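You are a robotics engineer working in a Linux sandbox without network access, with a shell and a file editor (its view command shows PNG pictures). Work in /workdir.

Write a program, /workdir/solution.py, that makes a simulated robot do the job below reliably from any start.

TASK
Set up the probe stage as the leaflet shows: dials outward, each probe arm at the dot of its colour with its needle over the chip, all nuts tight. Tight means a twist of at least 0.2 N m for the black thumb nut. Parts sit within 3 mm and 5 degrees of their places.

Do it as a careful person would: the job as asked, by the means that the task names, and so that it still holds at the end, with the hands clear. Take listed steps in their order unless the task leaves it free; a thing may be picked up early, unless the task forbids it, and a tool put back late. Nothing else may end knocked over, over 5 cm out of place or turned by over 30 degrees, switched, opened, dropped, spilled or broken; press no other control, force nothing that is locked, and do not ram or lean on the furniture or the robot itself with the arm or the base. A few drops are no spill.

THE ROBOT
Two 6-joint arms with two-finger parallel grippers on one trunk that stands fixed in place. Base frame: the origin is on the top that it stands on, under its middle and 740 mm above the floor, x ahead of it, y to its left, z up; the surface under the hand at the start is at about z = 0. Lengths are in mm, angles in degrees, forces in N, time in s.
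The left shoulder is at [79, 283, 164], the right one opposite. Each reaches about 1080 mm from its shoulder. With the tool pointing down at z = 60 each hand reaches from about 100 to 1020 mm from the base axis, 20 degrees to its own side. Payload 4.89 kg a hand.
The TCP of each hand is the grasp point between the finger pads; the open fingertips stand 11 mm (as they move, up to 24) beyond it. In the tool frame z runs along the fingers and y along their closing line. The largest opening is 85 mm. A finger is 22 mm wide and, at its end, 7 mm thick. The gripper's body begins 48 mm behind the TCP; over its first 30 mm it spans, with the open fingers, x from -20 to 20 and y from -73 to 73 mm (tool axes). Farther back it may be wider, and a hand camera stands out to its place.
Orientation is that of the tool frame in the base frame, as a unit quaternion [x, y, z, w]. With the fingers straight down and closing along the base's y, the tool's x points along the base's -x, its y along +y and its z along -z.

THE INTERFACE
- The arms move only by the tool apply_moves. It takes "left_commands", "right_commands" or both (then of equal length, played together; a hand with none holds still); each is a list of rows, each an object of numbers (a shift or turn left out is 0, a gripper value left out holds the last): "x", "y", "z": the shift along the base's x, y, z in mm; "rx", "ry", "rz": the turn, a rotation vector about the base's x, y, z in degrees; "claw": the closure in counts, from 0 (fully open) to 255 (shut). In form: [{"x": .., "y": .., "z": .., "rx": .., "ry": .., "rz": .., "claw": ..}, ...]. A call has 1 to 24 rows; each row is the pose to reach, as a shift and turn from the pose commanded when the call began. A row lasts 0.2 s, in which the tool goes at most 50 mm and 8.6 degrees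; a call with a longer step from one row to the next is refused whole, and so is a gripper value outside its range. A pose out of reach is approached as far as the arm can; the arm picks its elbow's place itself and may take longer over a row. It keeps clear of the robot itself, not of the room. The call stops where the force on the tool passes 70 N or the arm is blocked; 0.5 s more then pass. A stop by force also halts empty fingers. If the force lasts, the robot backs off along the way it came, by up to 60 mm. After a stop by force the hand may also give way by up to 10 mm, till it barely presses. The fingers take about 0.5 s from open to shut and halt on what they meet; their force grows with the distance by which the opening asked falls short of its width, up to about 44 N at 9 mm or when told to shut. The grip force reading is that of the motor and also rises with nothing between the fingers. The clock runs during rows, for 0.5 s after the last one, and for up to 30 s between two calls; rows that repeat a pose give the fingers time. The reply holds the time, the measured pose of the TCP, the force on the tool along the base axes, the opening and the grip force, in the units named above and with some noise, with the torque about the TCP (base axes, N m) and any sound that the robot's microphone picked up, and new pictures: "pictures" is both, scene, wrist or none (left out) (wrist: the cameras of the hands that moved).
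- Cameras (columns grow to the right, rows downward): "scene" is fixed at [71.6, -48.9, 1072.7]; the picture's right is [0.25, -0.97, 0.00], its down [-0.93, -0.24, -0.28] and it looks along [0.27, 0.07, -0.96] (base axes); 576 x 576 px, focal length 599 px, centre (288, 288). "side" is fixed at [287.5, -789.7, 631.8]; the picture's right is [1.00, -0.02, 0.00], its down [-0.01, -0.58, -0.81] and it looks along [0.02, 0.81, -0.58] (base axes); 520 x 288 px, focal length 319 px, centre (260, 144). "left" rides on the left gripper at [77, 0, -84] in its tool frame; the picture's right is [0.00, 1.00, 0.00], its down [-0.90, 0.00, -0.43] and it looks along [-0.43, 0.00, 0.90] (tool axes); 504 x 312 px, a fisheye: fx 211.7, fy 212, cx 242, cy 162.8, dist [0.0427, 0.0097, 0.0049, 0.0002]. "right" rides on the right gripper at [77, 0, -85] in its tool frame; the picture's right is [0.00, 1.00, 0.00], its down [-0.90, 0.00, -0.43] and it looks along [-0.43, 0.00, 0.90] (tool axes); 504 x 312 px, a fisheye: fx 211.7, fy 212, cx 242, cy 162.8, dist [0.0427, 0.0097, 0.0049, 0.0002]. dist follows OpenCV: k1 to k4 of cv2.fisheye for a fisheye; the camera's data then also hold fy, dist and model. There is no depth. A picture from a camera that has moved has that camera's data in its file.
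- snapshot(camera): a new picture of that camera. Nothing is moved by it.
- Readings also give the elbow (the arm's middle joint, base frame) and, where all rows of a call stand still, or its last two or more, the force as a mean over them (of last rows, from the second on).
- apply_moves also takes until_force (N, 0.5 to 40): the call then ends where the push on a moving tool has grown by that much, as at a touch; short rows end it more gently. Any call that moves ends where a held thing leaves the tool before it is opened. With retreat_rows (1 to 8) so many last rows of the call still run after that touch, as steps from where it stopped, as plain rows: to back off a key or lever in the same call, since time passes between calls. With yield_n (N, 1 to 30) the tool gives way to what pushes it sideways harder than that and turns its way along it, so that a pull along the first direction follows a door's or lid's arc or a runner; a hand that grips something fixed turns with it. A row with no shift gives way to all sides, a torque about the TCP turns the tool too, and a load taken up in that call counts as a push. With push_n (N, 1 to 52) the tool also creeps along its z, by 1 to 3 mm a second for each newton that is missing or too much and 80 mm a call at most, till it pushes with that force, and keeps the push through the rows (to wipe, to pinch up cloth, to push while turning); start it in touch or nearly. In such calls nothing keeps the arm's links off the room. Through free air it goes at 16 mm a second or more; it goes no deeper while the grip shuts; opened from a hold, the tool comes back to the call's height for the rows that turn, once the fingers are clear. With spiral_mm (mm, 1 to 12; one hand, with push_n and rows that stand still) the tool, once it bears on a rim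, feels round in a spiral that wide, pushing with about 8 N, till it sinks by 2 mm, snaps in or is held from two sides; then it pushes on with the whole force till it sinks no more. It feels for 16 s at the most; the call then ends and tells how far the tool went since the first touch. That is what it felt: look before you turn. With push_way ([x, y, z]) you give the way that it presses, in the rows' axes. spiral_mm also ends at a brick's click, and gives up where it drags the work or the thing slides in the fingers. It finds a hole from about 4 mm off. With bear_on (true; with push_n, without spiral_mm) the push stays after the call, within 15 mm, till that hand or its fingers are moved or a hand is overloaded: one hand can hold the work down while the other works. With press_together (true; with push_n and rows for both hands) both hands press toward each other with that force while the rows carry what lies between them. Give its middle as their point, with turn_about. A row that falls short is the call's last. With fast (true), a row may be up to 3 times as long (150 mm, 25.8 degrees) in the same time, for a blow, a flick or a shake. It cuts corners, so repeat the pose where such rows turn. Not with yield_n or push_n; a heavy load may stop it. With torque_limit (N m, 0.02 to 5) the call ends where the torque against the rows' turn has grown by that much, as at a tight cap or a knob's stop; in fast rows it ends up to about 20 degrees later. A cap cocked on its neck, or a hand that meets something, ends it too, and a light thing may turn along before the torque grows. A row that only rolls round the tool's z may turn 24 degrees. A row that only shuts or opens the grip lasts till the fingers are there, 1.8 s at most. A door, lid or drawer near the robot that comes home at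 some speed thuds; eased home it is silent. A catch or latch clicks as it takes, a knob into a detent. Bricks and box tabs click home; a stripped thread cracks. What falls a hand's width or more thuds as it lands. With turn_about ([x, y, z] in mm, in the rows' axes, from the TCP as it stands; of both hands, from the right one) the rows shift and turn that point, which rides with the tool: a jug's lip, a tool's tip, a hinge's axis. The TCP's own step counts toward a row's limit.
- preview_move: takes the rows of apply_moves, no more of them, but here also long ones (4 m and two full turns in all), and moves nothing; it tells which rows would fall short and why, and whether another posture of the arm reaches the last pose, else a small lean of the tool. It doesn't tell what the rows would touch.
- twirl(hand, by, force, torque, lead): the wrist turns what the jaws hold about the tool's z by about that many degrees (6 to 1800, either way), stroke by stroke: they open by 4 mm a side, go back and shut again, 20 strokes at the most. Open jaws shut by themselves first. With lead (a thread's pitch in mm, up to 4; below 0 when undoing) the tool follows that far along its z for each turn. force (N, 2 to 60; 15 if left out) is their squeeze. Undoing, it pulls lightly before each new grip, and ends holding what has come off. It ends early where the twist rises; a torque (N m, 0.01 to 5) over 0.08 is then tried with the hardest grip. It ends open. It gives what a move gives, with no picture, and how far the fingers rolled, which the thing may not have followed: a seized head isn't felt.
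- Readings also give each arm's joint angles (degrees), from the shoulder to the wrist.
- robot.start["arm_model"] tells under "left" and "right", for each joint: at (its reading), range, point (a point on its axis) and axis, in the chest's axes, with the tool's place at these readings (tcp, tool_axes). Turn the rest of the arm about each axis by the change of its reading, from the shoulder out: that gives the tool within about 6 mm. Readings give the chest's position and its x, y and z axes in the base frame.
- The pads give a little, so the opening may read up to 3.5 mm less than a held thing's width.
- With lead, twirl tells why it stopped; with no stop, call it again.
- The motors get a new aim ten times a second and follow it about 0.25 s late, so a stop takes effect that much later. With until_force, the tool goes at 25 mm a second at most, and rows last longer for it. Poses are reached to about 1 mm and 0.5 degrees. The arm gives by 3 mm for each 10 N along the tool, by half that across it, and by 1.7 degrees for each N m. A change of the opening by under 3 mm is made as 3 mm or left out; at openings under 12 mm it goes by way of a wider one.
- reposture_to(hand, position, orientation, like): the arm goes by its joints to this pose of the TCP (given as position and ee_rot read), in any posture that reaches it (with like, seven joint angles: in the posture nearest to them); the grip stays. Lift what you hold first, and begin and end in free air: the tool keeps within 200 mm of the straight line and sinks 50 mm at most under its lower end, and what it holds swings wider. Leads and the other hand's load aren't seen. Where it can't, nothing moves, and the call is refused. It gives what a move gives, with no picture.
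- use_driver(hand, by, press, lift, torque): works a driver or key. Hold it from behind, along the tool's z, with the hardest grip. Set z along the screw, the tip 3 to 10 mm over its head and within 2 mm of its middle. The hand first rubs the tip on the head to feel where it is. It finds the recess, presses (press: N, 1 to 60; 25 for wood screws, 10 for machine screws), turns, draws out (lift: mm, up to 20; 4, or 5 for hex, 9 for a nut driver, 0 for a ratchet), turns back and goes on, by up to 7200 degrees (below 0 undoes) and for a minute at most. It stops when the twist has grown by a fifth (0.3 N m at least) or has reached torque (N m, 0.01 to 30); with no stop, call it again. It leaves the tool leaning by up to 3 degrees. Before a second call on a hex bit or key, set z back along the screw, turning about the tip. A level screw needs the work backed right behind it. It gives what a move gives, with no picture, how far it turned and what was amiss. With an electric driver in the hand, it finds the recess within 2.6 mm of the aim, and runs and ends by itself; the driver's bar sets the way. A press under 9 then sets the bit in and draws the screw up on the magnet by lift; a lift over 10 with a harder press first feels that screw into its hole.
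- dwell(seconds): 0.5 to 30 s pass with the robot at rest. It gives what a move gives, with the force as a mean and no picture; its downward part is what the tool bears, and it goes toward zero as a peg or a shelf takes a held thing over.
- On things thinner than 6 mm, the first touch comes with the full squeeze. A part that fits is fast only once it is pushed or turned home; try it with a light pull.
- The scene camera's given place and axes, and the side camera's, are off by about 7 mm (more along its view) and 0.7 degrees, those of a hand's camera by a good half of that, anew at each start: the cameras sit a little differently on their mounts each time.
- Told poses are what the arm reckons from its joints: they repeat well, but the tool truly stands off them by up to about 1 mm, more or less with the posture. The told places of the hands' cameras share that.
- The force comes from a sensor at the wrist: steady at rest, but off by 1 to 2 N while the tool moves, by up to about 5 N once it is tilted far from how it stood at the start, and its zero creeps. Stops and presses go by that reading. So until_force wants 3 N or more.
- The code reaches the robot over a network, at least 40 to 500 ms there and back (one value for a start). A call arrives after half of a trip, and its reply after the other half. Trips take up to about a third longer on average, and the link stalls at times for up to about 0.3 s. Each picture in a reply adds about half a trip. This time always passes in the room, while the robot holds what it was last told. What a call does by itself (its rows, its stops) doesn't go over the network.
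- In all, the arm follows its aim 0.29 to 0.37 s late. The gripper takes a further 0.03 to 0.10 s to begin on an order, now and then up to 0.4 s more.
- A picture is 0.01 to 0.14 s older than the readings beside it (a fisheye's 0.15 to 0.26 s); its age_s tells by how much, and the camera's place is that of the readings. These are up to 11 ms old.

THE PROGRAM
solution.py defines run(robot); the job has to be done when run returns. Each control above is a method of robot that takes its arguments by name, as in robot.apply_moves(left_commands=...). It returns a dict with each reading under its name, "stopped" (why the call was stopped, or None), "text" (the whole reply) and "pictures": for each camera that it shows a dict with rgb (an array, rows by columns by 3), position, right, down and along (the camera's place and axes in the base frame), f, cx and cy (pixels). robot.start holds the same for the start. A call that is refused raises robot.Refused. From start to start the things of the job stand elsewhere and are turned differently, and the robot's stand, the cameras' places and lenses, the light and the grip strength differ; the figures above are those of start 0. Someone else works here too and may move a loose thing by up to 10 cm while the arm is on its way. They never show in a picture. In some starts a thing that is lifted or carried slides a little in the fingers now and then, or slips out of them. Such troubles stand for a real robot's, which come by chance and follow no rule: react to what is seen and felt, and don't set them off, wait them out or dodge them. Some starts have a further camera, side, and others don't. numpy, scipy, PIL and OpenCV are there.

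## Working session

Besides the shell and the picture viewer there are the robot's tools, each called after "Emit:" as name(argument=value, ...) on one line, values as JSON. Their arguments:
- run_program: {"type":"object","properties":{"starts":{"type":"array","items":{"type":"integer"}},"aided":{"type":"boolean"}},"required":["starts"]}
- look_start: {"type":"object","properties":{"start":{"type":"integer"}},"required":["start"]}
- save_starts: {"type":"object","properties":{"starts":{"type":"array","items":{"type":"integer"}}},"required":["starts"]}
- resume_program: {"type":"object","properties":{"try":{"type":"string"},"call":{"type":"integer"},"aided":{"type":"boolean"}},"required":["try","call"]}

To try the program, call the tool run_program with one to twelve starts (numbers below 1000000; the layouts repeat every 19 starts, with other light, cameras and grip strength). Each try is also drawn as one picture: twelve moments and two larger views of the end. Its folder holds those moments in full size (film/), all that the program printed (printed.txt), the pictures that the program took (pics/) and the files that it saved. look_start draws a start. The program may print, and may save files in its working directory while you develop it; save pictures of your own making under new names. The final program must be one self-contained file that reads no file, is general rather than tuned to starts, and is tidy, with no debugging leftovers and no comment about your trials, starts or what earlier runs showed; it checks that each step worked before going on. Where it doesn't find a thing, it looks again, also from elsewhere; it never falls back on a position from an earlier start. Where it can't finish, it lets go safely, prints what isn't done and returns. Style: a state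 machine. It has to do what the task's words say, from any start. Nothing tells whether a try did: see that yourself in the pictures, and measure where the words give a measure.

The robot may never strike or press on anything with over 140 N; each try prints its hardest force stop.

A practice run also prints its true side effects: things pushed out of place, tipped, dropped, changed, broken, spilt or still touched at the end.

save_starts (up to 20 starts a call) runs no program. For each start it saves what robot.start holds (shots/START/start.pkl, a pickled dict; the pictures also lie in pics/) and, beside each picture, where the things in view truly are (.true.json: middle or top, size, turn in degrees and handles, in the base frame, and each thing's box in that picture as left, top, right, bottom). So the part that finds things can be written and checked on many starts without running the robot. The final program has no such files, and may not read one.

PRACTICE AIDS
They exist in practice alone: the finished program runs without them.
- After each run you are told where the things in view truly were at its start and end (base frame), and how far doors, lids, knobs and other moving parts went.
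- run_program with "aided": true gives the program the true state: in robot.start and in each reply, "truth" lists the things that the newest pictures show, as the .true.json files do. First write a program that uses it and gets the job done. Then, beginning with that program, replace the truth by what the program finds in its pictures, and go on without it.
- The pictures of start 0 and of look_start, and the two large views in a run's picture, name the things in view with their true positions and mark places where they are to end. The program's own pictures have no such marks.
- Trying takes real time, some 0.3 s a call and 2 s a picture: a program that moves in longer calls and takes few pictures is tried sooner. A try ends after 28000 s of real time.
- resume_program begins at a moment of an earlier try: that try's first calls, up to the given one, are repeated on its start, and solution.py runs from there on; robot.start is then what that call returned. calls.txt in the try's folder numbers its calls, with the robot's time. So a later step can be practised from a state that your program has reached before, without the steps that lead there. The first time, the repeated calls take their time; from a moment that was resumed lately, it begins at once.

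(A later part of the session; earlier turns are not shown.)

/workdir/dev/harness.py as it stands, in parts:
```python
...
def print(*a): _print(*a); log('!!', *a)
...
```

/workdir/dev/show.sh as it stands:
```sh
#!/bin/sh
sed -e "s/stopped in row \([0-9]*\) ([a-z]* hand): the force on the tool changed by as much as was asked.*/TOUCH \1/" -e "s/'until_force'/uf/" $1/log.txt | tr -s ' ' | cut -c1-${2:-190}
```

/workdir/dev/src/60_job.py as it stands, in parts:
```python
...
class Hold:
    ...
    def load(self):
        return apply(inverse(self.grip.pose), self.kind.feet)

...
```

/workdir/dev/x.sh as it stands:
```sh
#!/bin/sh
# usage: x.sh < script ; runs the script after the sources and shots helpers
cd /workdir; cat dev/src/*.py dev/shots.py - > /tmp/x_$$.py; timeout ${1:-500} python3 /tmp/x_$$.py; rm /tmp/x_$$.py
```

Emit:
run_program(starts=[7,15,26,34,6,25,3,4,13,16,21,28], aided=true)

```text
start 7: the program ran to its end; ended at 1625 s after 670 calls; force stops 0; side effects: none; picture: runs/017_start7/film.png
truly, at the start (base frame, mm): brass chuck middle [436.0, 161.0, 16.0], turned 98.0 degrees; chip carrier middle [355.0, -431.0, 16.0], turned -167.0 degrees; probe positioner middle [74.0, -124.0, 17.0], turned 151.0 degrees; red probe arm middle [302.0, -310.0, 14.0], turned -48.0 degrees; probe positioner middle [227.0, -474.0, 25.0], turned -11.0 degrees; blue probe arm middle [92.0, 143.0, 6.0], turned 32.0 degrees; probe positioner middle [99.0, -47.0, 17.0], turned 37.0 degrees; yellow probe arm middle [201.0, -275.0, 14.0], turned -166.0 degrees; probe positioner middle [306.0, -396.0, 25.0], turned -90.0 degrees; green probe arm middle [250.0, 103.0, 21.0], turned 90.0 degrees; black thumb nut middle [157.0, -471.0,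 10.0], turned -71.0 degrees; black thumb nut middle [256.0, 244.0, 15.0], turned -173.0 degrees; black thumb nut middle [257.0, -384.0, 15.0], turned -173.0 degrees; black thumb nut middle [173.0, 256.0, 15.0], turned -148.0 degrees; probe stage leaflet middle [590.0, -110.0, 133.0], turned -90.0 degrees; pink kit board middle [325.0, -110.0, 8.0], turned -90.0 degrees
truly, at the end (base frame, mm): brass chuck middle [272.0, -110.0, 34.0], turned 87.0 degrees; chip carrier middle [271.0, -110.0, 46.0], turned -90.0 degrees; probe positioner middle [225.0, -34.0, 43.0], turned 121.0 degrees; red probe arm middle [301.0, -64.0, 60.0], turned 57.0 degrees; probe positioner middle [224.0, -184.0, 43.0], turned -123.0 degrees; blue probe arm middle [300.0, -156.0, 60.0], turned -58.0 degrees; probe positioner middle [319.0, -35.0, 43.0], turned 57.0 degrees; yellow probe arm middle [242.0, -64.0, 60.0], turned 121.0 degrees; probe positioner middle [318.0, -186.0, 43.0], turned -58.0 degrees; green probe arm middle [242.0, -157.0, 60.0], turned -123.0 degrees; black thumb nut middle [314.0, -180.0, 75.0], turned -72.0 degrees; black thumb nut middle [229.0, -40.0, 75.0], turned 157.0 degrees; black thumb nut middle [227.0, -179.0, 75.0], turned 158.0 degrees; black thumb nut middle [316.0, -41.0, 75.0], turned 175.0 degrees; probe stage leaflet middle [590.0, -110.0, 133.0], turned -90.0 degrees; pink kit board middle [325.0, -110.0, 8.0], turned -90.0 degrees
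The probe stage is set up and all nuts are tight.
sim 1625 s, real 2850 s, 157 pictures

start 15: the program ran to its end; ended at 1692 s after 754 calls; force stops 0; side effects: none; picture: runs/017_start15/film.png
truly, at the start (base frame, mm): brass chuck middle [385.0, 225.0, 16.0], turned 16.0 degrees; chip carrier middle [459.0, -366.0, 16.0], turned -123.0 degrees; probe positioner middle [24.0, -108.0, 17.0], turned -141.0 degrees; red probe arm middle [236.0, -317.0, 14.0], turned -124.0 degrees; probe positioner middle [317.0, -352.0, 25.0], turned -89.0 degrees; blue probe arm middle [138.0, 104.0, 6.0], turned -104.0 degrees; probe positioner middle [148.0, 200.0, 17.0], turned -95.0 degrees; yellow probe arm middle [104.0, -313.0, 6.0], turned -32.0 degrees; probe positioner middle [230.0, -454.0, 25.0], turned -75.0 degrees; green probe arm middle [302.0, 84.0, 14.0], turned 87.0 degrees; black thumb nut middle [167.0, -479.0, 15.0], turned 137.0 degrees; black thumb nut middle [228.0, 187.0, 15.0], turned -124.0 degrees; black thumb nut middle [281.0, -475.0, 15.0], turned -164.0 degrees; black thumb nut middle [89.0, 221.0, 7.0], turned -177.0 degrees; probe stage leaflet middle [605.0, -32.0, 133.0], turned -91.0 degrees; pink kit board middle [325.0, -110.0, 8.0], turned -90.0 degrees
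truly, at the end (base frame, mm): brass chuck middle [272.0, -110.0, 34.0], turned 25.0 degrees; chip carrier middle [271.0, -110.0, 46.0], turned -90.0 degrees; probe positioner middle [225.0, -34.0, 43.0], turned 122.0 degrees; red probe arm middle [301.0, -64.0, 60.0], turned 57.0 degrees; probe positioner middle [318.0, -185.0, 43.0], turned -58.0 degrees; blue probe arm middle [300.0, -157.0, 60.0], turned -58.0 degrees; probe positioner middle [319.0, -35.0, 43.0], turned 58.0 degrees; yellow probe arm middle [243.0, -63.0, 60.0], turned 122.0 degrees; probe positioner middle [224.0, -185.0, 43.0], turned -122.0 degrees; green probe arm middle [242.0, -157.0, 60.0], turned -122.0 degrees; black thumb nut middle [315.0, -180.0, 75.0], turned 113.0 degrees; black thumb nut middle [229.0, -40.0, 75.0], turned -136.0 degrees; black thumb nut middle [228.0, -179.0, 75.0], turned -177.0 degrees; black thumb nut middle [316.0, -41.0, 75.0], turned 156.0 degrees; probe stage leaflet middle [605.0, -32.0, 133.0], turned -91.0 degrees; pink kit board middle [325.0, -110.0, 8.0], turned -90.0 degrees
grasp: the fingers did not close on the chip carrier as they should
inspect: the chip carrier is no longer there
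The probe stage is set up and all nuts are tight.
sim 1692 s, real 2881 s, 162 pictures

start 26: the program ran to its end; ended at 1750 s after 779 calls; force stops 0; side effects: none; picture: runs/017_start26/film.png
truly, at the start (base frame, mm): brass chuck middle [436.0, 161.0, 16.0], turned 98.0 degrees; chip carrier middle [355.0, -431.0, 16.0], turned -167.0 degrees; probe positioner middle [74.0, -124.0, 17.0], turned 151.0 degrees; red probe arm middle [302.0, -310.0, 14.0], turned -48.0 degrees; probe positioner middle [227.0, -474.0, 25.0], turned -11.0 degrees; blue probe arm middle [92.0, 143.0, 6.0], turned 32.0 degrees; probe positioner middle [99.0, -47.0, 17.0], turned 37.0 degrees; yellow probe arm middle [201.0, -275.0, 14.0], turned -166.0 degrees; probe positioner middle [306.0, -396.0, 25.0], turned -90.0 degrees; green probe arm middle [250.0, 103.0, 21.0], turned 90.0 degrees; black thumb nut middle [157.0, -471.0, 10.0], turned -71.0 degrees; black thumb nut middle [256.0, 244.0, 15.0], turned -173.0 degrees; black thumb nut middle [257.0, -384.0, 15.0], turned -173.0 degrees; black thumb nut middle [173.0, 256.0, 15.0], turned -148.0 degrees; probe stage leaflet middle [590.0, -110.0, 133.0], turned -90.0 degrees; pink kit board middle [325.0, -110.0, 8.0], turned -90.0 degrees
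truly, at the end (base frame, mm): brass chuck middle [271.0, -110.0, 34.0], turned 112.0 degrees; chip carrier middle [271.0, -110.0, 46.0], turned -90.0 degrees; probe positioner middle [224.0, -35.0, 43.0], turned 122.0 degrees; red probe arm middle [299.0, -63.0, 60.0], turned 58.0 degrees; probe positioner middle [318.0, -35.0, 43.0], turned 58.0 degrees; blue probe arm middle [300.0, -157.0, 60.0], turned -58.0 degrees; probe positioner middle [225.0, -185.0, 43.0], turned -121.0 degrees; yellow probe arm middle [241.0, -63.0, 60.0], turned 122.0 degrees; probe positioner middle [318.0, -185.0, 43.0], turned -58.0 degrees; green probe arm middle [242.0, -157.0, 60.0], turned -121.0 degrees; black thumb nut middle [315.0, -180.0, 75.0], turned -70.0 degrees; black thumb nut middle [314.0, -40.0, 75.0], turned 171.0 degrees; black thumb nut middle [228.0, -180.0, 75.0], turned 167.0 degrees; black thumb nut middle [227.0, -41.0, 75.0], turned -163.0 degrees; probe stage leaflet middle [590.0, -110.0, 133.0], turned -90.0 degrees; pink kit board middle [325.0, -110.0, 8.0], turned -90.0 degrees
grasp: the fingers did not close on the chip carrier as they should
inspect: the chip carrier is no longer there
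carry: stopped in row 3 (right hand): the held thing left the tool; the commanded pose is now the measured one
The probe stage is set up and all nuts are tight.
sim 1750 s, real 2997 s, 181 pictures

start 34: the program ran to its end; ended at 1765 s after 794 calls; force stops 0; side effects: none; picture: runs/017_start34/film.png
truly, at the start (base frame, mm): brass chuck middle [385.0, 225.0, 16.0], turned 16.0 degrees; chip carrier middle [459.0, -366.0, 16.0], turned -123.0 degrees; probe positioner middle [24.0, -108.0, 17.0], turned -141.0 degrees; red probe arm middle [237.0, -317.0, 14.0], turned -124.0 degrees; probe positioner middle [317.0, -352.0, 25.0], turned -89.0 degrees; blue probe arm middle [138.0, 104.0, 6.0], turned -104.0 degrees; probe positioner middle [148.0, 200.0, 17.0], turned -95.0 degrees; yellow probe arm middle [104.0, -313.0, 6.0], turned -32.0 degrees; probe positioner middle [230.0, -454.0, 25.0], turned -74.0 degrees; green probe arm middle [302.0, 84.0, 14.0], turned 87.0 degrees; black thumb nut middle [167.0, -479.0, 15.0], turned 137.0 degrees; black thumb nut middle [228.0, 187.0, 15.0], turned -124.0 degrees; black thumb nut middle [281.0, -475.0, 15.0], turned -164.0 degrees; black thumb nut middle [89.0, 221.0, 7.0], turned -176.0 degrees; probe stage leaflet middle [605.0, -32.0, 133.0], turned -91.0 degrees; pink kit board middle [325.0, -110.0, 8.0], turned -90.0 degrees
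truly, at the end (base frame, mm): brass chuck middle [272.0, -110.0, 34.0], turned 6.0 degrees; chip carrier middle [272.0, -111.0, 46.0], turned -89.0 degrees; probe positioner middle [225.0, -34.0, 43.0], turned 122.0 degrees; red probe arm middle [301.0, -64.0, 60.0], turned 57.0 degrees; probe positioner middle [319.0, -185.0, 43.0], turned -58.0 degrees; blue probe arm middle [300.0, -156.0, 60.0], turned -58.0 degrees; probe positioner middle [319.0, -35.0, 43.0], turned 58.0 degrees; yellow probe arm middle [243.0, -63.0, 60.0], turned 122.0 degrees; probe positioner middle [225.0, -185.0, 43.0], turned -122.0 degrees; green probe arm middle [243.0, -157.0, 60.0], turned -122.0 degrees; black thumb nut middle [315.0, -180.0, 75.0], turned 117.0 degrees; black thumb nut middle [229.0, -40.0, 75.0], turned -131.0 degrees; black thumb nut middle [228.0, -179.0, 75.0], turned -179.0 degrees; black thumb nut middle [316.0, -40.0, 75.0], turned 148.0 degrees; pink kit board middle [325.0, -110.0, 8.0], turned -90.0 degrees; probe stage leaflet middle [605.0, -32.0, 133.0], turned -91.0 degrees
make_room: there is no way to take the red probe arm
make_room: there is no way to take the yellow probe arm
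make_room: there is no way to take the yellow probe arm
The probe stage is set up and all nuts are tight.
sim 1765 s, real 3010 s, 173 pictures

start 6: the program ran to its end; ended at 1729 s after 698 calls; force stops 0; side effects: none; picture: runs/017_start6/film.png
truly, at the start (base frame, mm): brass chuck middle [420.0, 312.0, 16.0], turned 102.0 degrees; chip carrier middle [401.0, -248.0, 16.0], turned 81.0 degrees; probe positioner middle [79.0, 96.0, 17.0], turned -143.0 degrees; red probe arm middle [250.0, -123.0, 21.0], turned -90.0 degrees; probe positioner middle [314.0, -124.0, 25.0], turned 87.0 degrees; blue probe arm middle [170.0, 360.0, 15.0], turned 179.0 degrees; probe positioner middle [145.0, 301.0, 21.0], turned 118.0 degrees; yellow probe arm middle [197.0, -123.0, 21.0], turned -90.0 degrees; probe positioner middle [306.0, -197.0, 25.0], turned -90.0 degrees; green probe arm middle [287.0, 330.0, 14.0], turned -1.0 degrees; black thumb nut middle [72.0, -238.0, 7.0], turned 97.0 degrees; black thumb nut middle [322.0, 466.0, 15.0], turned 145.0 degrees; black thumb nut middle [245.0, -244.0, 15.0], turned 75.0 degrees; black thumb nut middle [184.0, 460.0, 15.0], turned -165.0 degrees; probe stage leaflet middle [592.0, 93.0, 133.0], turned -90.0 degrees; pink kit board middle [325.0, 90.0, 8.0], turned -90.0 degrees
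truly, at the end (base frame, mm): brass chuck middle [271.0, 90.0, 34.0], turned 114.0 degrees; chip carrier middle [272.0, 90.0, 46.0], turned -90.0 degrees; probe positioner middle [225.0, 14.0, 43.0], turned -121.0 degrees; red probe arm middle [300.0, 136.0, 60.0], turned 58.0 degrees; probe positioner middle [318.0, 165.0, 43.0], turned 58.0 degrees; blue probe arm middle [300.0, 43.0, 60.0], turned -57.0 degrees; probe positioner middle [224.0, 165.0, 43.0], turned 122.0 degrees; yellow probe arm middle [242.0, 136.0, 60.0], turned 122.0 degrees; probe positioner middle [319.0, 15.0, 43.0], turned -57.0 degrees; green probe arm middle [243.0, 42.0, 60.0], turned -122.0 degrees; black thumb nut middle [315.0, 20.0, 75.0], turned 88.0 degrees; black thumb nut middle [315.0, 160.0, 75.0], turned 117.0 degrees; black thumb nut middle [229.0, 20.0, 75.0], turned 70.0 degrees; black thumb nut middle [228.0, 159.0, 75.0], turned 176.0 degrees
carry: the blue probe arm has left the fingers
inspect: the thumb nut is no longer there
grasp: the fingers did not close on the thumb nut as they should
The probe stage is set up and all nuts are tight.
sim 1729 s, real 2929 s, 173 pictures

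start 25: the program ran to its end; ended at 2001 s after 750 calls; force stops 0; side effects: none; picture: runs/017_start25/film.png
truly, at the start (base frame, mm): brass chuck middle [420.0, 312.0, 16.0], turned 102.0 degrees; chip carrier middle [401.0, -248.0, 16.0], turned 81.0 degrees; probe positioner middle [79.0, 96.0, 17.0], turned -143.0 degrees; red probe arm middle [250.0, -123.0, 21.0], turned -90.0 degrees; probe positioner middle [314.0, -124.0, 25.0], turned 87.0 degrees; blue probe arm middle [170.0, 360.0, 15.0], turned 179.0 degrees; probe positioner middle [145.0, 301.0, 21.0], turned 118.0 degrees; yellow probe arm middle [197.0, -123.0, 21.0], turned -90.0 degrees; probe positioner middle [306.0, -197.0, 25.0], turned -90.0 degrees; green probe arm middle [287.0, 330.0, 14.0], turned -1.0 degrees; black thumb nut middle [72.0, -238.0, 7.0], turned 97.0 degrees; black thumb nut middle [322.0, 466.0, 15.0], turned 145.0 degrees; black thumb nut middle [245.0, -244.0, 15.0], turned 75.0 degrees; black thumb nut middle [184.0, 460.0, 15.0], turned -165.0 degrees; probe stage leaflet middle [592.0, 93.0, 133.0], turned -90.0 degrees; pink kit board middle [325.0, 90.0, 8.0], turned -90.0 degrees
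truly, at the end (base frame, mm): brass chuck middle [271.0, 90.0, 34.0], turned 113.0 degrees; chip carrier middle [271.0, 90.0, 46.0], turned -92.0 degrees; probe positioner middle [319.0, 15.0, 43.0], turned -57.0 degrees; red probe arm middle [301.0, 137.0, 60.0], turned 58.0 degrees; probe positioner middle [318.0, 166.0, 43.0], turned 58.0 degrees; blue probe arm middle [301.0, 43.0, 60.0], turned -57.0 degrees; probe positioner middle [224.0, 165.0, 43.0], turned 122.0 degrees; yellow probe arm middle [243.0, 136.0, 60.0], turned 122.0 degrees; probe positioner middle [225.0, 15.0, 43.0], turned -122.0 degrees; green probe arm middle [242.0, 44.0, 60.0], turned -122.0 degrees; black thumb nut middle [316.0, 21.0, 75.0], turned 80.0 degrees; black thumb nut middle [315.0, 160.0, 75.0], turned 73.0 degrees; black thumb nut middle [229.0, 20.0, 75.0], turned 49.0 degrees; black thumb nut middle [228.0, 159.0, 75.0], turned 170.0 degrees
grasp: stopped in row 5 (left hand): the held thing left the tool; the commanded pose is now the measured one
grasp: stopped in row 5 (right hand): the held thing left the tool; the commanded pose is now the measured one
check: the green probe arm at the green dot does not sit as it should
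The probe stage is set up and all nuts are tight.
sim 2000 s, real 3446 s, 174 pictures

start 3: the program ran to its end; ended at 516 s after 345 calls; force stops 0; side effects: none; picture: runs/017_start3/film.png
truly, at the start (base frame, mm): brass chuck middle [426.0, 285.0, 16.0], turned -165.0 degrees; chip carrier middle [441.0, -303.0, 16.0], turned -118.0 degrees; probe positioner middle [270.0, 389.0, 21.0], turned -11.0 degrees; red probe arm middle [231.0, -203.0, 18.0], turned -147.0 degrees; probe positioner middle [144.0, -314.0, 17.0], turned 73.0 degrees; blue probe arm middle [143.0, 247.0, 10.0], turned 157.0 degrees; probe positioner middle [336.0, 312.0, 25.0], turned -146.0 degrees; yellow probe arm middle [92.0, -176.0, 6.0], turned -37.0 degrees; probe positioner middle [319.0, -383.0, 25.0], turned -105.0 degrees; green probe arm middle [250.0, 203.0, 21.0], turned 90.0 degrees; black thumb nut middle [193.0, -361.0, 15.0], turned -73.0 degrees; black thumb nut middle [239.0, 283.0, 15.0], turned 90.0 degrees; black thumb nut middle [251.0, -325.0, 15.0], turned -90.0 degrees; black thumb nut middle [28.0, 213.0, 7.0], turned -79.0 degrees; probe stage leaflet middle [603.0, -17.0, 133.0], turned -92.0 degrees
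truly, at the end (base frame, mm): brass chuck middle [473.0, 284.0, 16.0], turned -166.0 degrees; chip carrier middle [483.0, -304.0, 16.0], turned -124.0 degrees; probe positioner middle [270.0, 389.0, 21.0], turned -11.0 degrees; red probe arm middle [246.0, -183.0, 14.0], turned -149.0 degrees; probe positioner middle [144.0, -314.0, 17.0], turned 73.0 degrees; blue probe arm middle [143.0, 247.0, 10.0], turned 157.0 degrees; probe positioner middle [344.0, 298.0, 25.0], turned -150.0 degrees; yellow probe arm middle [35.0, -149.0, 6.0], turned -32.0 degrees; probe positioner middle [319.0, -383.0, 25.0], turned -105.0 degrees; green probe arm middle [250.0, 203.0, 21.0], turned 90.0 degrees; black thumb nut middle [193.0, -361.0, 15.0], turned -73.0 degrees; black thumb nut middle [425.0, 149.0, 15.0], turned 93.0 degrees; black thumb nut middle [251.0, -325.0, 15.0], turned -90.0 degrees; black thumb nut middle [28.0, 213.0, 7.0], turned -79.0 degrees; probe stage leaflet middle [603.0, -17.0, 133.0], turned -92.0 degrees
Not done: the chuck, the chip carrier, the positioner at the red dot, the positioner at the yellow dot, the positioner at the green dot, the positioner at the blue dot, the red probe arm at the red dot, the yellow probe arm at the yellow dot, the green probe arm at the green dot, the blue probe arm at the blue dot, the thumb nut at the red dot, the thumb nut at the yellow dot, the thumb nut at the green dot, the thumb nut at the blue dot
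sim 516 s, real 902 s, 83 pictures

start 4: the program ran to its end; ended at 482 s after 319 calls; force stops 0; side effects: none; picture: runs/017_start4/film.png
truly, at the start (base frame, mm): brass chuck middle [439.0, 228.0, 16.0], turned -46.0 degrees; chip carrier middle [349.0, -278.0, 16.0], turned -42.0 degrees; probe positioner middle [177.0, 182.0, 25.0], turned 57.0 degrees; red probe arm middle [236.0, -205.0, 14.0], turned -10.0 degrees; probe positioner middle [103.0, -139.0, 17.0], turned -72.0 degrees; blue probe arm middle [87.0, 177.0, 6.0], turned -44.0 degrees; probe positioner middle [254.0, 367.0, 25.0], turned 16.0 degrees; yellow probe arm middle [113.0, -300.0, 6.0], turned 47.0 degrees; probe positioner middle [343.0, -368.0, 25.0], turned -57.0 degrees; green probe arm middle [230.0, 223.0, 14.0], turned 97.0 degrees; black thumb nut middle [194.0, -325.0, 15.0], turned -90.0 degrees; black thumb nut middle [199.0, 320.0, 15.0], turned -88.0 degrees; black thumb nut middle [284.0, -366.0, 15.0], turned 147.0 degrees; black thumb nut middle [109.0, 255.0, 7.0], turned -37.0 degrees; probe stage leaflet middle [604.0, 0.0, 133.0], turned -89.0 degrees; pink kit board middle [325.0, -10.0, 8.0], turned -90.0 degrees
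truly, at the end (base frame, mm): brass chuck middle [395.0, 318.0, 16.0], turned -48.0 degrees; chip carrier middle [389.0, -275.0, 16.0], turned -35.0 degrees; probe positioner middle [177.0, 182.0, 25.0], turned 57.0 degrees; red probe arm middle [236.0, -205.0, 14.0], turned -10.0 degrees; probe positioner middle [103.0, -139.0, 17.0], turned -72.0 degrees; blue probe arm middle [87.0, 177.0, 6.0], turned -44.0 degrees; probe positioner middle [254.0, 367.0, 25.0], turned 16.0 degrees; yellow probe arm middle [52.0, -249.0, 6.0], turned 59.0 degrees; probe positioner middle [413.0, -330.0, 25.0], turned -60.0 degrees; green probe arm middle [230.0, 223.0, 14.0], turned 97.0 degrees; black thumb nut middle [194.0, -325.0, 15.0], turned -90.0 degrees; black thumb nut middle [199.0, 320.0, 15.0], turned -88.0 degrees; black thumb nut middle [423.0, -171.0, 15.0], turned 129.0 degrees; black thumb nut middle [109.0, 255.0, 7.0], turned -37.0 degrees; probe stage leaflet middle [604.0, 0.0, 133.0], turned -89.0 degrees
Not done: the chuck, the chip carrier, the positioner at the red dot, the positioner at the yellow dot, the positioner at the green dot, the positioner at the blue dot, the red probe arm at the red dot, the yellow probe arm at the yellow dot, the green probe arm at the green dot, the blue probe arm at the blue dot, the thumb nut at the red dot, the thumb nut at the yellow dot, the thumb nut at the green dot, the thumb nut at the blue dot
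sim 482 s, real 827 s, 79 pictures

start 13: the program ran to its end; ended at 557 s after 345 calls; force stops 0; side effects: none; picture: runs/017_start13/film.png
truly, at the start (base frame, mm): brass chuck middle [451.0, 292.0, 16.0], turned -79.0 degrees; chip carrier middle [392.0, -323.0, 16.0], turned 31.0 degrees; probe positioner middle [312.0, 168.0, 25.0], turned 96.0 degrees; red probe arm middle [250.0, -223.0, 21.0], turned -90.0 degrees; probe positioner middle [302.0, -273.0, 25.0], turned 149.0 degrees; blue probe arm middle [138.0, 270.0, 6.0], turned -88.0 degrees; probe positioner middle [246.0, 317.0, 25.0], turned 60.0 degrees; yellow probe arm middle [197.0, -223.0, 21.0], turned -90.0 degrees; probe positioner middle [280.0, -378.0, 25.0], turned -144.0 degrees; green probe arm middle [250.0, 203.0, 21.0], turned 90.0 degrees; black thumb nut middle [50.0, -160.0, 7.0], turned -165.0 degrees; black thumb nut middle [308.0, 344.0, 15.0], turned 23.0 degrees; black thumb nut middle [219.0, -346.0, 15.0], turned 168.0 degrees; black thumb nut middle [68.0, 237.0, 7.0], turned 150.0 degrees; probe stage leaflet middle [607.0, -5.0, 133.0], turned -89.0 degrees; pink kit board middle [325.0, -10.0, 8.0], turned -90.0 degrees
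truly, at the end (base frame, mm): brass chuck middle [494.0, 292.0, 14.0], turned -75.0 degrees; chip carrier middle [433.0, -323.0, 16.0], turned 33.0 degrees; probe positioner middle [312.0, 170.0, 25.0], turned 95.0 degrees; red probe arm middle [215.0, -225.0, 15.0], turned -90.0 degrees; probe positioner middle [302.0, -273.0, 25.0], turned 150.0 degrees; blue probe arm middle [138.0, 270.0, 6.0], turned -88.0 degrees; probe positioner middle [246.0, 317.0, 25.0], turned 60.0 degrees; yellow probe arm middle [154.0, -221.0, 8.0], turned -93.0 degrees; probe positioner middle [280.0, -378.0, 25.0], turned -144.0 degrees; green probe arm middle [250.0, 203.0, 21.0], turned 90.0 degrees; black thumb nut middle [50.0, -160.0, 7.0], turned -165.0 degrees; black thumb nut middle [404.0, 309.0, 15.0], turned -65.0 degrees; black thumb nut middle [219.0, -346.0, 15.0], turned 168.0 degrees; black thumb nut middle [68.0, 237.0, 7.0], turned 150.0 degrees; probe stage leaflet middle [607.0, -5.0, 133.0], turned -89.0 degrees
Not done: the chuck, the chip carrier, the positioner at the red dot, the positioner at the yellow dot, the positioner at the green dot, the positioner at the blue dot, the red probe arm at the red dot, the yellow probe arm at the yellow dot, the green probe arm at the green dot, the blue probe arm at the blue dot, the thumb nut at the red dot, the thumb nut at the yellow dot, the thumb nut at the green dot, the thumb nut at the blue dot
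sim 557 s, real 954 s, 82 pictures

start 16: the program ran to its end; ended at 584 s after 362 calls; force stops 0; side effects: none; picture: runs/017_start16/film.png
truly, at the start (base frame, mm): brass chuck middle [373.0, 262.0, 16.0], turned 22.0 degrees; chip carrier middle [452.0, -287.0, 16.0], turned -173.0 degrees; probe positioner middle [84.0, 77.0, 17.0], turned 92.0 degrees; red probe arm middle [250.0, -223.0, 21.0], turned -90.0 degrees; probe positioner middle [82.0, -52.0, 17.0], turned -81.0 degrees; blue probe arm middle [197.0, 203.0, 21.0], turned 90.0 degrees; probe positioner middle [43.0, 155.0, 17.0], turned -102.0 degrees; yellow probe arm middle [118.0, -300.0, 6.0], turned -165.0 degrees; probe positioner middle [9.0, -132.0, 17.0], turned -157.0 degrees; green probe arm middle [250.0, 203.0, 21.0], turned 90.0 degrees; black thumb nut middle [178.0, -373.0, 15.0], turned -143.0 degrees; black thumb nut middle [289.0, 293.0, 15.0], turned -20.0 degrees; black thumb nut middle [299.0, -328.0, 15.0], turned -155.0 degrees; black thumb nut middle [190.0, 282.0, 15.0], turned -87.0 degrees; probe stage leaflet middle [590.0, 19.0, 133.0], turned -90.0 degrees; pink kit board middle [325.0, -10.0, 8.0], turned -90.0 degrees
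truly, at the end (base frame, mm): brass chuck middle [415.0, 261.0, 16.0], turned 14.0 degrees; chip carrier middle [494.0, -286.0, 13.0], turned -168.0 degrees; probe positioner middle [84.0, 77.0, 17.0], turned 92.0 degrees; red probe arm middle [330.0, -223.0, 15.0], turned -89.0 degrees; probe positioner middle [82.0, -52.0, 17.0], turned -81.0 degrees; blue probe arm middle [197.0, 203.0, 21.0], turned 90.0 degrees; probe positioner middle [121.0, 134.0, 17.0], turned -105.0 degrees; yellow probe arm middle [118.0, -300.0, 6.0], turned -165.0 degrees; probe positioner middle [9.0, -132.0, 17.0], turned -157.0 degrees; green probe arm middle [250.0, 203.0, 21.0], turned 90.0 degrees; black thumb nut middle [178.0, -373.0, 15.0], turned -143.0 degrees; black thumb nut middle [423.0, 150.0, 15.0], turned -42.0 degrees; black thumb nut middle [299.0, -328.0, 15.0], turned -155.0 degrees; black thumb nut middle [190.0, 282.0, 15.0], turned -87.0 degrees; probe stage leaflet middle [593.0, 19.0, 133.0], turned -90.0 degrees
Not done: the chuck, the chip carrier, the positioner at the red dot, the positioner at the yellow dot, the positioner at the green dot, the positioner at the blue dot, the red probe arm at the red dot, the yellow probe arm at the yellow dot, the green probe arm at the green dot, the blue probe arm at the blue dot, the thumb nut at the red dot, the thumb nut at the yellow dot, the thumb nut at the green dot, the thumb nut at the blue dot
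sim 584 s, real 993 s, 89 pictures

start 21: the program ran to its end; ended at 1649 s after 638 calls; force stops 0; side effects: none; picture: runs/017_start21/film.png
truly, at the start (base frame, mm): brass chuck middle [467.0, 253.0, 16.0], turned -93.0 degrees; chip carrier middle [380.0, -313.0, 16.0], turned 82.0 degrees; probe positioner middle [29.0, 96.0, 17.0], turned -23.0 degrees; red probe arm middle [310.0, -202.0, 14.0], turned 76.0 degrees; probe positioner middle [296.0, -396.0, 24.0], turned 113.0 degrees; blue probe arm middle [197.0, 203.0, 21.0], turned 90.0 degrees; probe positioner middle [316.0, 178.0, 25.0], turned -120.0 degrees; yellow probe arm middle [206.0, -207.0, 15.0], turned 67.0 degrees; probe positioner middle [4.0, -121.0, 17.0], turned -136.0 degrees; green probe arm middle [231.0, 190.0, 14.0], turned 109.0 degrees; black thumb nut middle [199.0, -288.0, 15.0], turned -118.0 degrees; black thumb nut middle [251.0, 305.0, 15.0], turned -90.0 degrees; black thumb nut middle [288.0, -285.0, 15.0], turned -66.0 degrees; black thumb nut middle [71.0, 176.0, 7.0], turned 41.0 degrees; probe stage leaflet middle [590.0, -10.0, 133.0], turned -90.0 degrees; pink kit board middle [325.0, -10.0, 8.0], turned -90.0 degrees
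truly, at the end (base frame, mm): brass chuck middle [271.0, -10.0, 34.0], turned -90.0 degrees; chip carrier middle [271.0, -11.0, 46.0], turned -90.0 degrees; probe positioner middle [319.0, 64.0, 43.0], turned 58.0 degrees; red probe arm middle [301.0, 36.0, 60.0], turned 58.0 degrees; probe positioner middle [224.0, 65.0, 43.0], turned 122.0 degrees; blue probe arm middle [300.0, -57.0, 60.0], turned -58.0 degrees; probe positioner middle [224.0, -86.0, 43.0], turned -122.0 degrees; yellow probe arm middle [242.0, 36.0, 60.0], turned 121.0 degrees; probe positioner middle [318.0, -86.0, 43.0], turned -58.0 degrees; green probe arm middle [242.0, -56.0, 60.0], turned -122.0 degrees; black thumb nut middle [227.0, -80.0, 75.0], turned -138.0 degrees; black thumb nut middle [315.0, 59.0, 75.0], turned -115.0 degrees; black thumb nut middle [314.0, -80.0, 75.0], turned -80.0 degrees; black thumb nut middle [228.0, 59.0, 75.0], turned 28.0 degrees; probe stage leaflet middle [602.0, -7.0, 133.0], turned -92.0 degrees
The probe stage is set up and all nuts are tight.
sim 1649 s, real 2845 s, 157 pictures

start 28: the program ran to its end; ended at 1521 s after 631 calls; force stops 0; side effects: none; picture: runs/017_start28/film.png
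truly, at the start (base frame, mm): brass chuck middle [429.0, 313.0, 16.0], turned -114.0 degrees; chip carrier middle [398.0, -283.0, 16.0], turned 123.0 degrees; probe positioner middle [327.0, 346.0, 25.0], turned 134.0 degrees; red probe arm middle [269.0, -216.0, 14.0], turned -90.0 degrees; probe positioner middle [107.0, 16.0, 17.0], turned -124.0 degrees; blue probe arm middle [128.0, 199.0, 6.0], turned -115.0 degrees; probe positioner middle [235.0, 361.0, 25.0], turned -27.0 degrees; yellow probe arm middle [176.0, -253.0, 14.0], turned 103.0 degrees; probe positioner middle [282.0, -326.0, 25.0], turned 97.0 degrees; green probe arm middle [250.0, 203.0, 21.0], turned 90.0 degrees; black thumb nut middle [166.0, -374.0, 15.0], turned 101.0 degrees; black thumb nut middle [284.0, 264.0, 15.0], turned 80.0 degrees; black thumb nut middle [333.0, -373.0, 15.0], turned -16.0 degrees; black thumb nut middle [158.0, 331.0, 11.0], turned 64.0 degrees; probe stage leaflet middle [610.0, -15.0, 133.0], turned -91.0 degrees; pink kit board middle [325.0, -10.0, 8.0], turned -90.0 degrees
truly, at the end (base frame, mm): brass chuck middle [271.0, -10.0, 34.0], turned -113.0 degrees; chip carrier middle [272.0, -10.0, 46.0], turned -91.0 degrees; probe positioner middle [319.0, 66.0, 43.0], turned 58.0 degrees; red probe arm middle [301.0, 36.0, 60.0], turned 58.0 degrees; probe positioner middle [224.0, -85.0, 43.0], turned -123.0 degrees; blue probe arm middle [299.0, -56.0, 60.0], turned -58.0 degrees; probe positioner middle [318.0, -85.0, 43.0], turned -58.0 degrees; yellow probe arm middle [242.0, 37.0, 60.0], turned 122.0 degrees; probe positioner middle [225.0, 66.0, 43.0], turned 121.0 degrees; green probe arm middle [242.0, -56.0, 60.0], turned -123.0 degrees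; black thumb nut middle [228.0, -79.0, 75.0], turned 80.0 degrees; black thumb nut middle [315.0, 60.0, 75.0], turned 58.0 degrees; black thumb nut middle [315.0, -79.0, 75.0], turned -32.0 degrees; black thumb nut middle [228.0, 60.0, 75.0], turned 5.0 degrees; probe stage leaflet middle [610.0, -15.0, 133.0], turned -91.0 degrees
The probe stage is set up and all nuts are tight.
sim 1521 s, real 2739 s, 155 pictures
```

```bash
cd /workdir; cat > /tmp/s.py <<'E'
for run in ('017_start21','017_start16'):
    last=None
    for i,s in enumerate(load(run)):
        t=[t for t in (s['truth'] or []) if 'leaflet' in t['name']]
        if t:
            c=np.r_[t[0]['centre'],t[0]['yaw']]
            if last is None or np.abs(c-last).max()>0.9: print(run,i,round(s['clock']),s['tag'],c,'tool',s['tool'][:3,3]); last=c
            seen=i
E
dev/x.sh 200 < /tmp/s.py; for k in 25 34 15 26; do echo "== $k"; dev/show.sh runs/017_start$k 210 | grep -n -B9 -A3 -E "!! (check|make_room|grasp: the fingers)" ; done
```

```text
017_start21 0 4 LOCATE [590. -10. 133. -90.] tool [289.8  60.  300.4]
017_start16 9 42 SURVEY [590.  19. 133. -90.] tool [428.5 -87.2 212.8]
017_start16 77 504 INSPECT [593.  19. 133. -90.] tool [422.3 149.9  99. ]
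== 25
223- 684.3 stage [273.3 91. -0.1] d [0.4 1.8 0. ] sup 0.81
224- 690.4 apply l 13 {uf: 7} [229.7 21.5 96.5] F [ 0.6 0.1 -0.6] o 11.9 
225- 694.1 apply l 12 {uf: 7} [229.2 22. 85.7] F [0.5 0. 0. ] o 11.9 TOUCH 12
226- 694.1 lowered: off [-0.1 -0.4 -0.5] yaw 0.1 target [229.7 21.5 55.9]
227- 695.6 apply l 1 {} [228.8 22.7 85.7] F [ 0.3 0.4 -0.5] o 26.4 
228- 697.7 CHECK the green probe arm at the green dot #92
229- 702.8 seen in [91, 92] [227.9 22.2 56.4] yaw -122.9 tilt 17.3 sup 0.51 share 0.48 lead 52 | err [-0.3 0.1 -0.4] yaw -123/-122 tilt 17/0
230- 702.8 stage [273.2 91. -0.3] d [0.4 1.7 0. ] sup 0.74
231- 702.8 misfit [ 0.4 0.4 17.3 -0.8]
232: 702.8 !! check: the green probe arm at the green dot does not sit as it should
233- 702.8 RECOVER the green probe arm at the green dot #93
234- 702.8 INSPECT green probe arm #93
235- 720.1 seen in [93, 94, 95] [229.2 21.3 54.8] yaw -122.6 tilt 0.0 sup 0.50 share 0.60 lead 61 | err [-0.2 0. -1.7] yaw -123/-122 tilt 0/0
== 34
202- 528.3 INSPECT red probe arm #79
203- 534.1 preview refused right [ 429.7 -285.9 370.2] [ 451.9 -454.9 370. ] other [ 223.6 -336.8 91.7] right hand would fall short: row 4, 5 (row 4: the arm would meet the other arm; short by 10.0 mm and 1.0 degre
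204- 534.1 preview refused right [ 429.7 -285.9 370.2] [ 451.9 -454.9 370.2] other [ 223.6 -336.8 91.7] right hand would fall short: row 4, 5 (row 4: the arm would meet the other arm; short by 10.0 mm and 1.0 degre
205- 534.1 preview refused right [ 429.7 -285.9 370.2] [ 451.9 -454.9 370. ] other [ 223.6 -336.8 91.7] right hand would fall short: row 6, 7, 8, 9 (row 6: the arm would meet the other arm; short by 10.0 mm and 1.0
206- 550.9 seen in [79, 80] [ 220.3 -337.8 7.1] yaw -125.1 tilt 1.8 sup 0.76 share 0.65 lead 96 | err [-1.2 1.1 -1.6] yaw -125/-124 tilt 2/1
207- 550.9 APPROACH red probe arm #81
208- 550.9 plan 1 left lean 17/15 yaw -125 tip [9.4 0. 7.6] cost 23 slack 5
209- 553.3 apply l 1 {} [ 236.2 -344.7 90.9] F [-1.7 2.3 -0.8] o 17.5 
210- 561.2 MAKE_ROOM red probe arm #81
211: 561.2 !! make_room: there is no way to take the red probe arm
212- 561.2 RECOVER red probe arm #81
213- 561.2 INSPECT blue probe arm #81
214- 569.9 seen in [81, 82] [130.1 78.8 -0.3] yaw -104.1 tilt 1.4 sup 0.83 share 0.69 lead 140 | err [-1.4 0.9 -1.1] yaw -104/-104 tilt 1/1
--
233- 599.3 apply l 1 {} [ 314.1 -176.9 84.6] F [ 0.8 0.9 -0.4] o 26.2 
234- 601.1 CHECK the blue probe arm at the blue dot #87
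235- 605.4 seen in [86, 87] [ 314.7 -178.6 55.2] yaw -58.1 tilt 3.3 sup 0.64 share 0.63 lead 76 | err [-0.3 0.4 -1.1] yaw -58/-57 tilt 3/0
236- 605.4 stage [ 272.4 -109.2 -0.5] d [-0.1 -0. -0. ] sup 0.75
237- 605.4 misfit [ 0.8 -0.4 3.2 0. ]
238- 605.4 INSPECT yellow probe arm #88
239- 616.6 seen in [88, 89] [ 125.6 -327.2 -0.8] yaw -30.9 tilt 0.0 sup 0.83 share 0.70 lead 107 | err [-1.6 -0.3 -2.3] yaw -31/-32 tilt 0/1
240- 616.6 APPROACH yellow probe arm #90
241- 616.6 MAKE_ROOM yellow probe arm #90
242: 616.6 !! make_room: there is no way to take the yellow probe arm
243- 616.6 RECOVER yellow probe arm #90
244- 616.6 INSPECT yellow probe arm #90
245- 621.9 seen in [90, 91] [ 125.9 -327.4 -0.9] yaw -31.4 tilt 0.0 sup 0.84 share 0.67 lead 94 | err [-1.2 -0.3 -2.4] yaw -31/-32 tilt 0/1
246- 621.9 APPROACH yellow probe arm #92
247- 621.9 MAKE_ROOM yellow probe arm #92
248: 621.9 !! make_room: there is no way to take the yellow probe arm
249- 621.9 RECOVER yellow probe arm #92
250- 621.9 INSPECT red probe arm #92
251- 633.1 seen in [92, 93] [ 220.2 -338.2 7.2] yaw -125.3 tilt 0.0 sup 0.75 share 0.75 lead 66 | err [-1.3 0.8 -2.3] yaw -125/-124 tilt 0/1
== 15
31- 164.2 seen in [31, 32] [ 459.1 -365.1 7.9] yaw -123.1 tilt 0.0 sup 0.77 share 0.83 lead 279 | err [ 0.1 0.9 -0.6] yaw -123/-123 tilt 0/0
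32- 164.2 APPROACH chip carrier #33
33- 164.2 plan 1 right lean 0/0 yaw 12 tip [0. 0. 5.6] cost 4 slack 14
34- 166.3 apply r 1 {} [ 460.5 -364.7 92. ] F [-0.4 0.6 0.7] o 50.0 
35- 171.8 GRASP chip carrier #33
36- 171.8 hover #33 shift [-0.5 -0.4 -0. ] yaw -0.0 sup 0.70 share 0.86 | err [-0.5 0.5 -0.6] yaw -123/-123 tilt 0/0
37- 176.3 apply r 10 {uf: 6} [ 459. -365.5 36.4] F [-0.3 -0.5 0.8] o 50.0 
38- 177.8 apply r 1 {} [ 459. -365.5 36.3] F [-0.4 -0.3 0.9] o 0.0 
39- 179.2 apply r 1 {} [ 459. -365.5 36.3] F [-0.7 -0.4 0.7] o 49.7 
40: 179.2 !! grasp: the fingers did not close on the chip carrier as they should
41- 179.2 RECOVER chip carrier #34
42- 181.7 apply r 5 {uf: 15} [ 458.9 -365.4 76.4] F [-0.3 -0.4 -0.2] o 49.7 
43- 181.7 INSPECT chip carrier #34
== 26
35- 157.6 seen in [31, 32] [ 354.5 -431.3 8. ] yaw -166.8 tilt 0.0 sup 0.79 share 0.83 lead 284 | err [-0.5 -0.3 -0.5] yaw -167/-167 tilt 0/0
36- 157.6 APPROACH chip carrier #33
37- 157.6 plan 1 right lean 0/0 yaw -2 tip [0. 0. 5.6] cost 4 slack 14
38- 159.8 apply r 1 {} [ 355.6 -431.4 91.9] F [ 0.4 -1.5 -0.4] o 50.0 
39- 165.0 GRASP chip carrier #33
40- 165.0 hover #33 shift [-0. -0. -0.] yaw -0.1 sup 0.71 share 0.85 | err [-0.6 -0.3 -0.5] yaw -167/-167 tilt 0/0
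41- 169.4 apply r 10 {uf: 6} [ 354. -430.9 36.2] F [-0.1 -0.5 0.6] o 50.0 
42- 170.9 apply r 1 {} [ 354. -430.9 36.2] F [-0.4 -0.3 0.7] o 0.0 
43- 172.3 apply r 1 {} [ 354. -430.9 36.1] F [-0.3 -0.4 0.4] o 50.5 
44: 172.3 !! grasp: the fingers did not close on the chip carrier as they should
45- 172.3 RECOVER chip carrier #34
46- 174.8 apply r 5 {uf: 15} [ 354. -431.1 76. ] F [-0.2 -0.5 -0.4] o 50.5 
47- 174.8 INSPECT chip carrier #34
```

```bash
cd /workdir; cat > /tmp/s.py <<'E'
import glob,os
for run in ('017_start21','017_start16'):
    print(run,[(i,round(s['clock']),t['centre'][0]) for i,s in enumerate(load(run)) for t in (s['truth'] or []) if 'leaflet' in t['name']])
E
dev/x.sh 200 < /tmp/s.py; ls runs/017_start21 runs/017_start21/film; dev/show.sh runs/017_start21 150 | sed -n 1,40p
```

```text
017_start21 [(0, 4, 590.0), (9, 44, 590.0), (10, 49, 590.0), (15, 66, 590.0), (16, 69, 590.0), (21, 95, 590.0), (22, 107, 590.0), (23, 110, 590.0), (24, 124, 590.0), (25, 129, 590.0), (26, 136, 590.0), (27, 144, 590.0), (95, 656, 590.0)]
017_start16 [(9, 42, 590.0), (10, 47, 590.0), (14, 60, 590.0), (15, 65, 590.0), (16, 70, 590.0), (17, 73, 590.0), (19, 81, 590.0), (23, 94, 590.0), (24, 98, 590.0), (44, 280, 590.0), (45, 284, 590.0), (46, 286, 590.0), (47, 290, 590.0), (50, 316, 590.0), (51, 321, 590.0), (52, 323, 590.0), (53, 327, 590.0), (77, 504, 593.0), (78, 509, 593.0), (79, 514, 593.0), (80, 522, 593.0), (81, 524, 593.0), (82, 533, 593.0), (83, 537, 593.0), (84, 549, 593.0), (85, 556, 593.0), (86, 561, 593.0), (87, 573, 593.0), (88, 578, 593.0)]
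runs/017_start21:
calls.txt
film
film.png
log.txt
pics
printed.txt
shots.pkl
solution.py

runs/017_start21/film:
00_0s.png
01_44s.png
02_101s.png
03_152s.png
04_217s.png
05_305s.png
06_483s.png
07_664s.png
08_859s.png
09_1080s.png
10_1383s.png
11_1649s.png
 0.0 LOCATE #0
 3.9 CALIBRATE #1
 21.4 mount [ 0.8 -1.9 0.9 -0.6 -0.1 0.2] stage [273.5 -10. 0. ] yaw -0.2 tilt 0.0 sup 0.81
 41.3 mount [ 1.4 -1.4 -0.2 -0.4 0.2 0.2] stage [272.3 -11.2 0. ] yaw 0.1 tilt 0.0 sup 0.80
 41.3 SURVEY #9
 110.5 missing {}
 110.5 red(315,-179,t0) blu(197,227,t0) gre(220,213,t90) chu(466,252,t0) yel(215,-185,t0) pos(8,-118,t0) pos(23,98,t0) pos(297,-403,t14) pos(319,183,t
 110.5 cpu 15
 110.5 INSPECT chuck #24
 128.8 seen in [24, 25] [467.8 253.2 8.2] yaw -63.7 tilt 0.0 sup 0.71 share 0.95 lead 140 | err [0.8 0.2 0.2] yaw -64/-93 tilt 0/0
 128.8 APPROACH chuck #26
 128.8 plan 1 left lean 0/0 yaw -19 tip [0. 0. 6.1] cost 0 slack 14
 131.0 apply l 1 {} [468.2 252.9 94.2] F [ 1.1 -0.7 0.4] o 67.3 
 135.7 GRASP chuck #26
 135.7 hover #26 shift [-0.2 -0. 0. ] yaw -0.0 sup 0.68 share 0.88 | err [0.6 0.2 0.3] yaw -64/-93 tilt 0/0
 140.3 apply l 10 {uf: 6} [468.3 254. 34.6] F [ 0. -0.3 0.2] o 67.3 
 142.2 apply l 1 {} [468.1 253.9 34.6] F [-0.1 0.2 1.1] o 53.6 
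 144.0 CARRY chuck #27
 144.0 in hand #27 fit 0 shift [0.4 0.5 0.1] turn [0.2 0.4 0. ] sup 0.69 | err [ 0.7 0. -0. ] yaw -64/-93 tilt 1/0
 148.4 INSERT the chuck #28
 148.4 in hand #28 fit 0 shift [1. 0.7 0.1] turn [-0.1 -1.1 -0. ] sup 0.54 | err [-0.2 0.8 0.1] yaw -60/-89 tilt 2/1
 148.4 stage [273.6 -9.7 -0.3] d [ 0.7 0.8 -0.1] sup 0.73
 150.4 in hand #29 fit 0 shift [0.5 0.4 0. ] turn [-0.2 -1.4 -0. ] sup 0.56 | err [ 0.4 0.3 -0.1] yaw -60/-89 tilt 0/1
 150.4 stage [273.6 -9.9 0. ] d [ 0.7 0.6 -0.2] sup 0.66
 156.0 apply l 14 {uf: 7} [274.5 -10.3 52.5] F [ 0.2 -0.4 -1.9] o 53.6 TOUCH 14
 156.0 lowered: off [0.1 0.2 0.2] yaw -0.4 target [273.6 -9.9 26. ]
 157.3 apply l 1 {} [274.6 -10.3 52.5] F [ 0.5 -0.3 0.4] o 67.6 
 159.2 CHECK the chuck #31
 163.4 seen in [30, 31] [274.2 -9.4 26.2] yaw 176.4 tilt 2.4 sup 0.64 share 0.94 lead 63 | err [1.1 0.3 0.2] yaw 176/-90 tilt 2/0
 163.4 stage [273.8 -9.8 0. ] d [ 0.9 0.8 -0.1] sup 0.72
 163.4 misfit [0.4 0.1 2.4 0. ]
 163.4 INSPECT chip carrier #32
 171.4 seen in [32, 33] [ 379.6 -314.2 8.1] yaw 81.5 tilt 0.0 sup 0.76 share 0.80 lead 277 | err [-0.4 -1.2 -0.4] yaw 81/81 tilt 0/0
 171.4 APPROACH chip carrier #34
 171.4 plan 1 right lean 0/0 yaw 21 tip [0. 0. 5.6] cost 4 slack 14
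 173.6 apply r 1 {} [ 380.2 -314.7 92.2] F [ 0.1 -0.5 0.3] o 50.0 
 177.5 GRASP chip carrier #34
 177.5 hover #34 shift [-0.4 0.2 -0. ] yaw 0.1 sup 0.77 share 0.91 | err [-0.8 -1. -0.4] yaw 82/81 tilt 0/0
 182.1 apply r 10 {uf: 6} [ 379.5 -314.1 36.6] F [-0.2 0.3 0.4] o 50.0 
 184.2 apply r 1 {} [ 379.6 -314. 36.8] F [ 0. -0.2 0.3] o 35.5 
```

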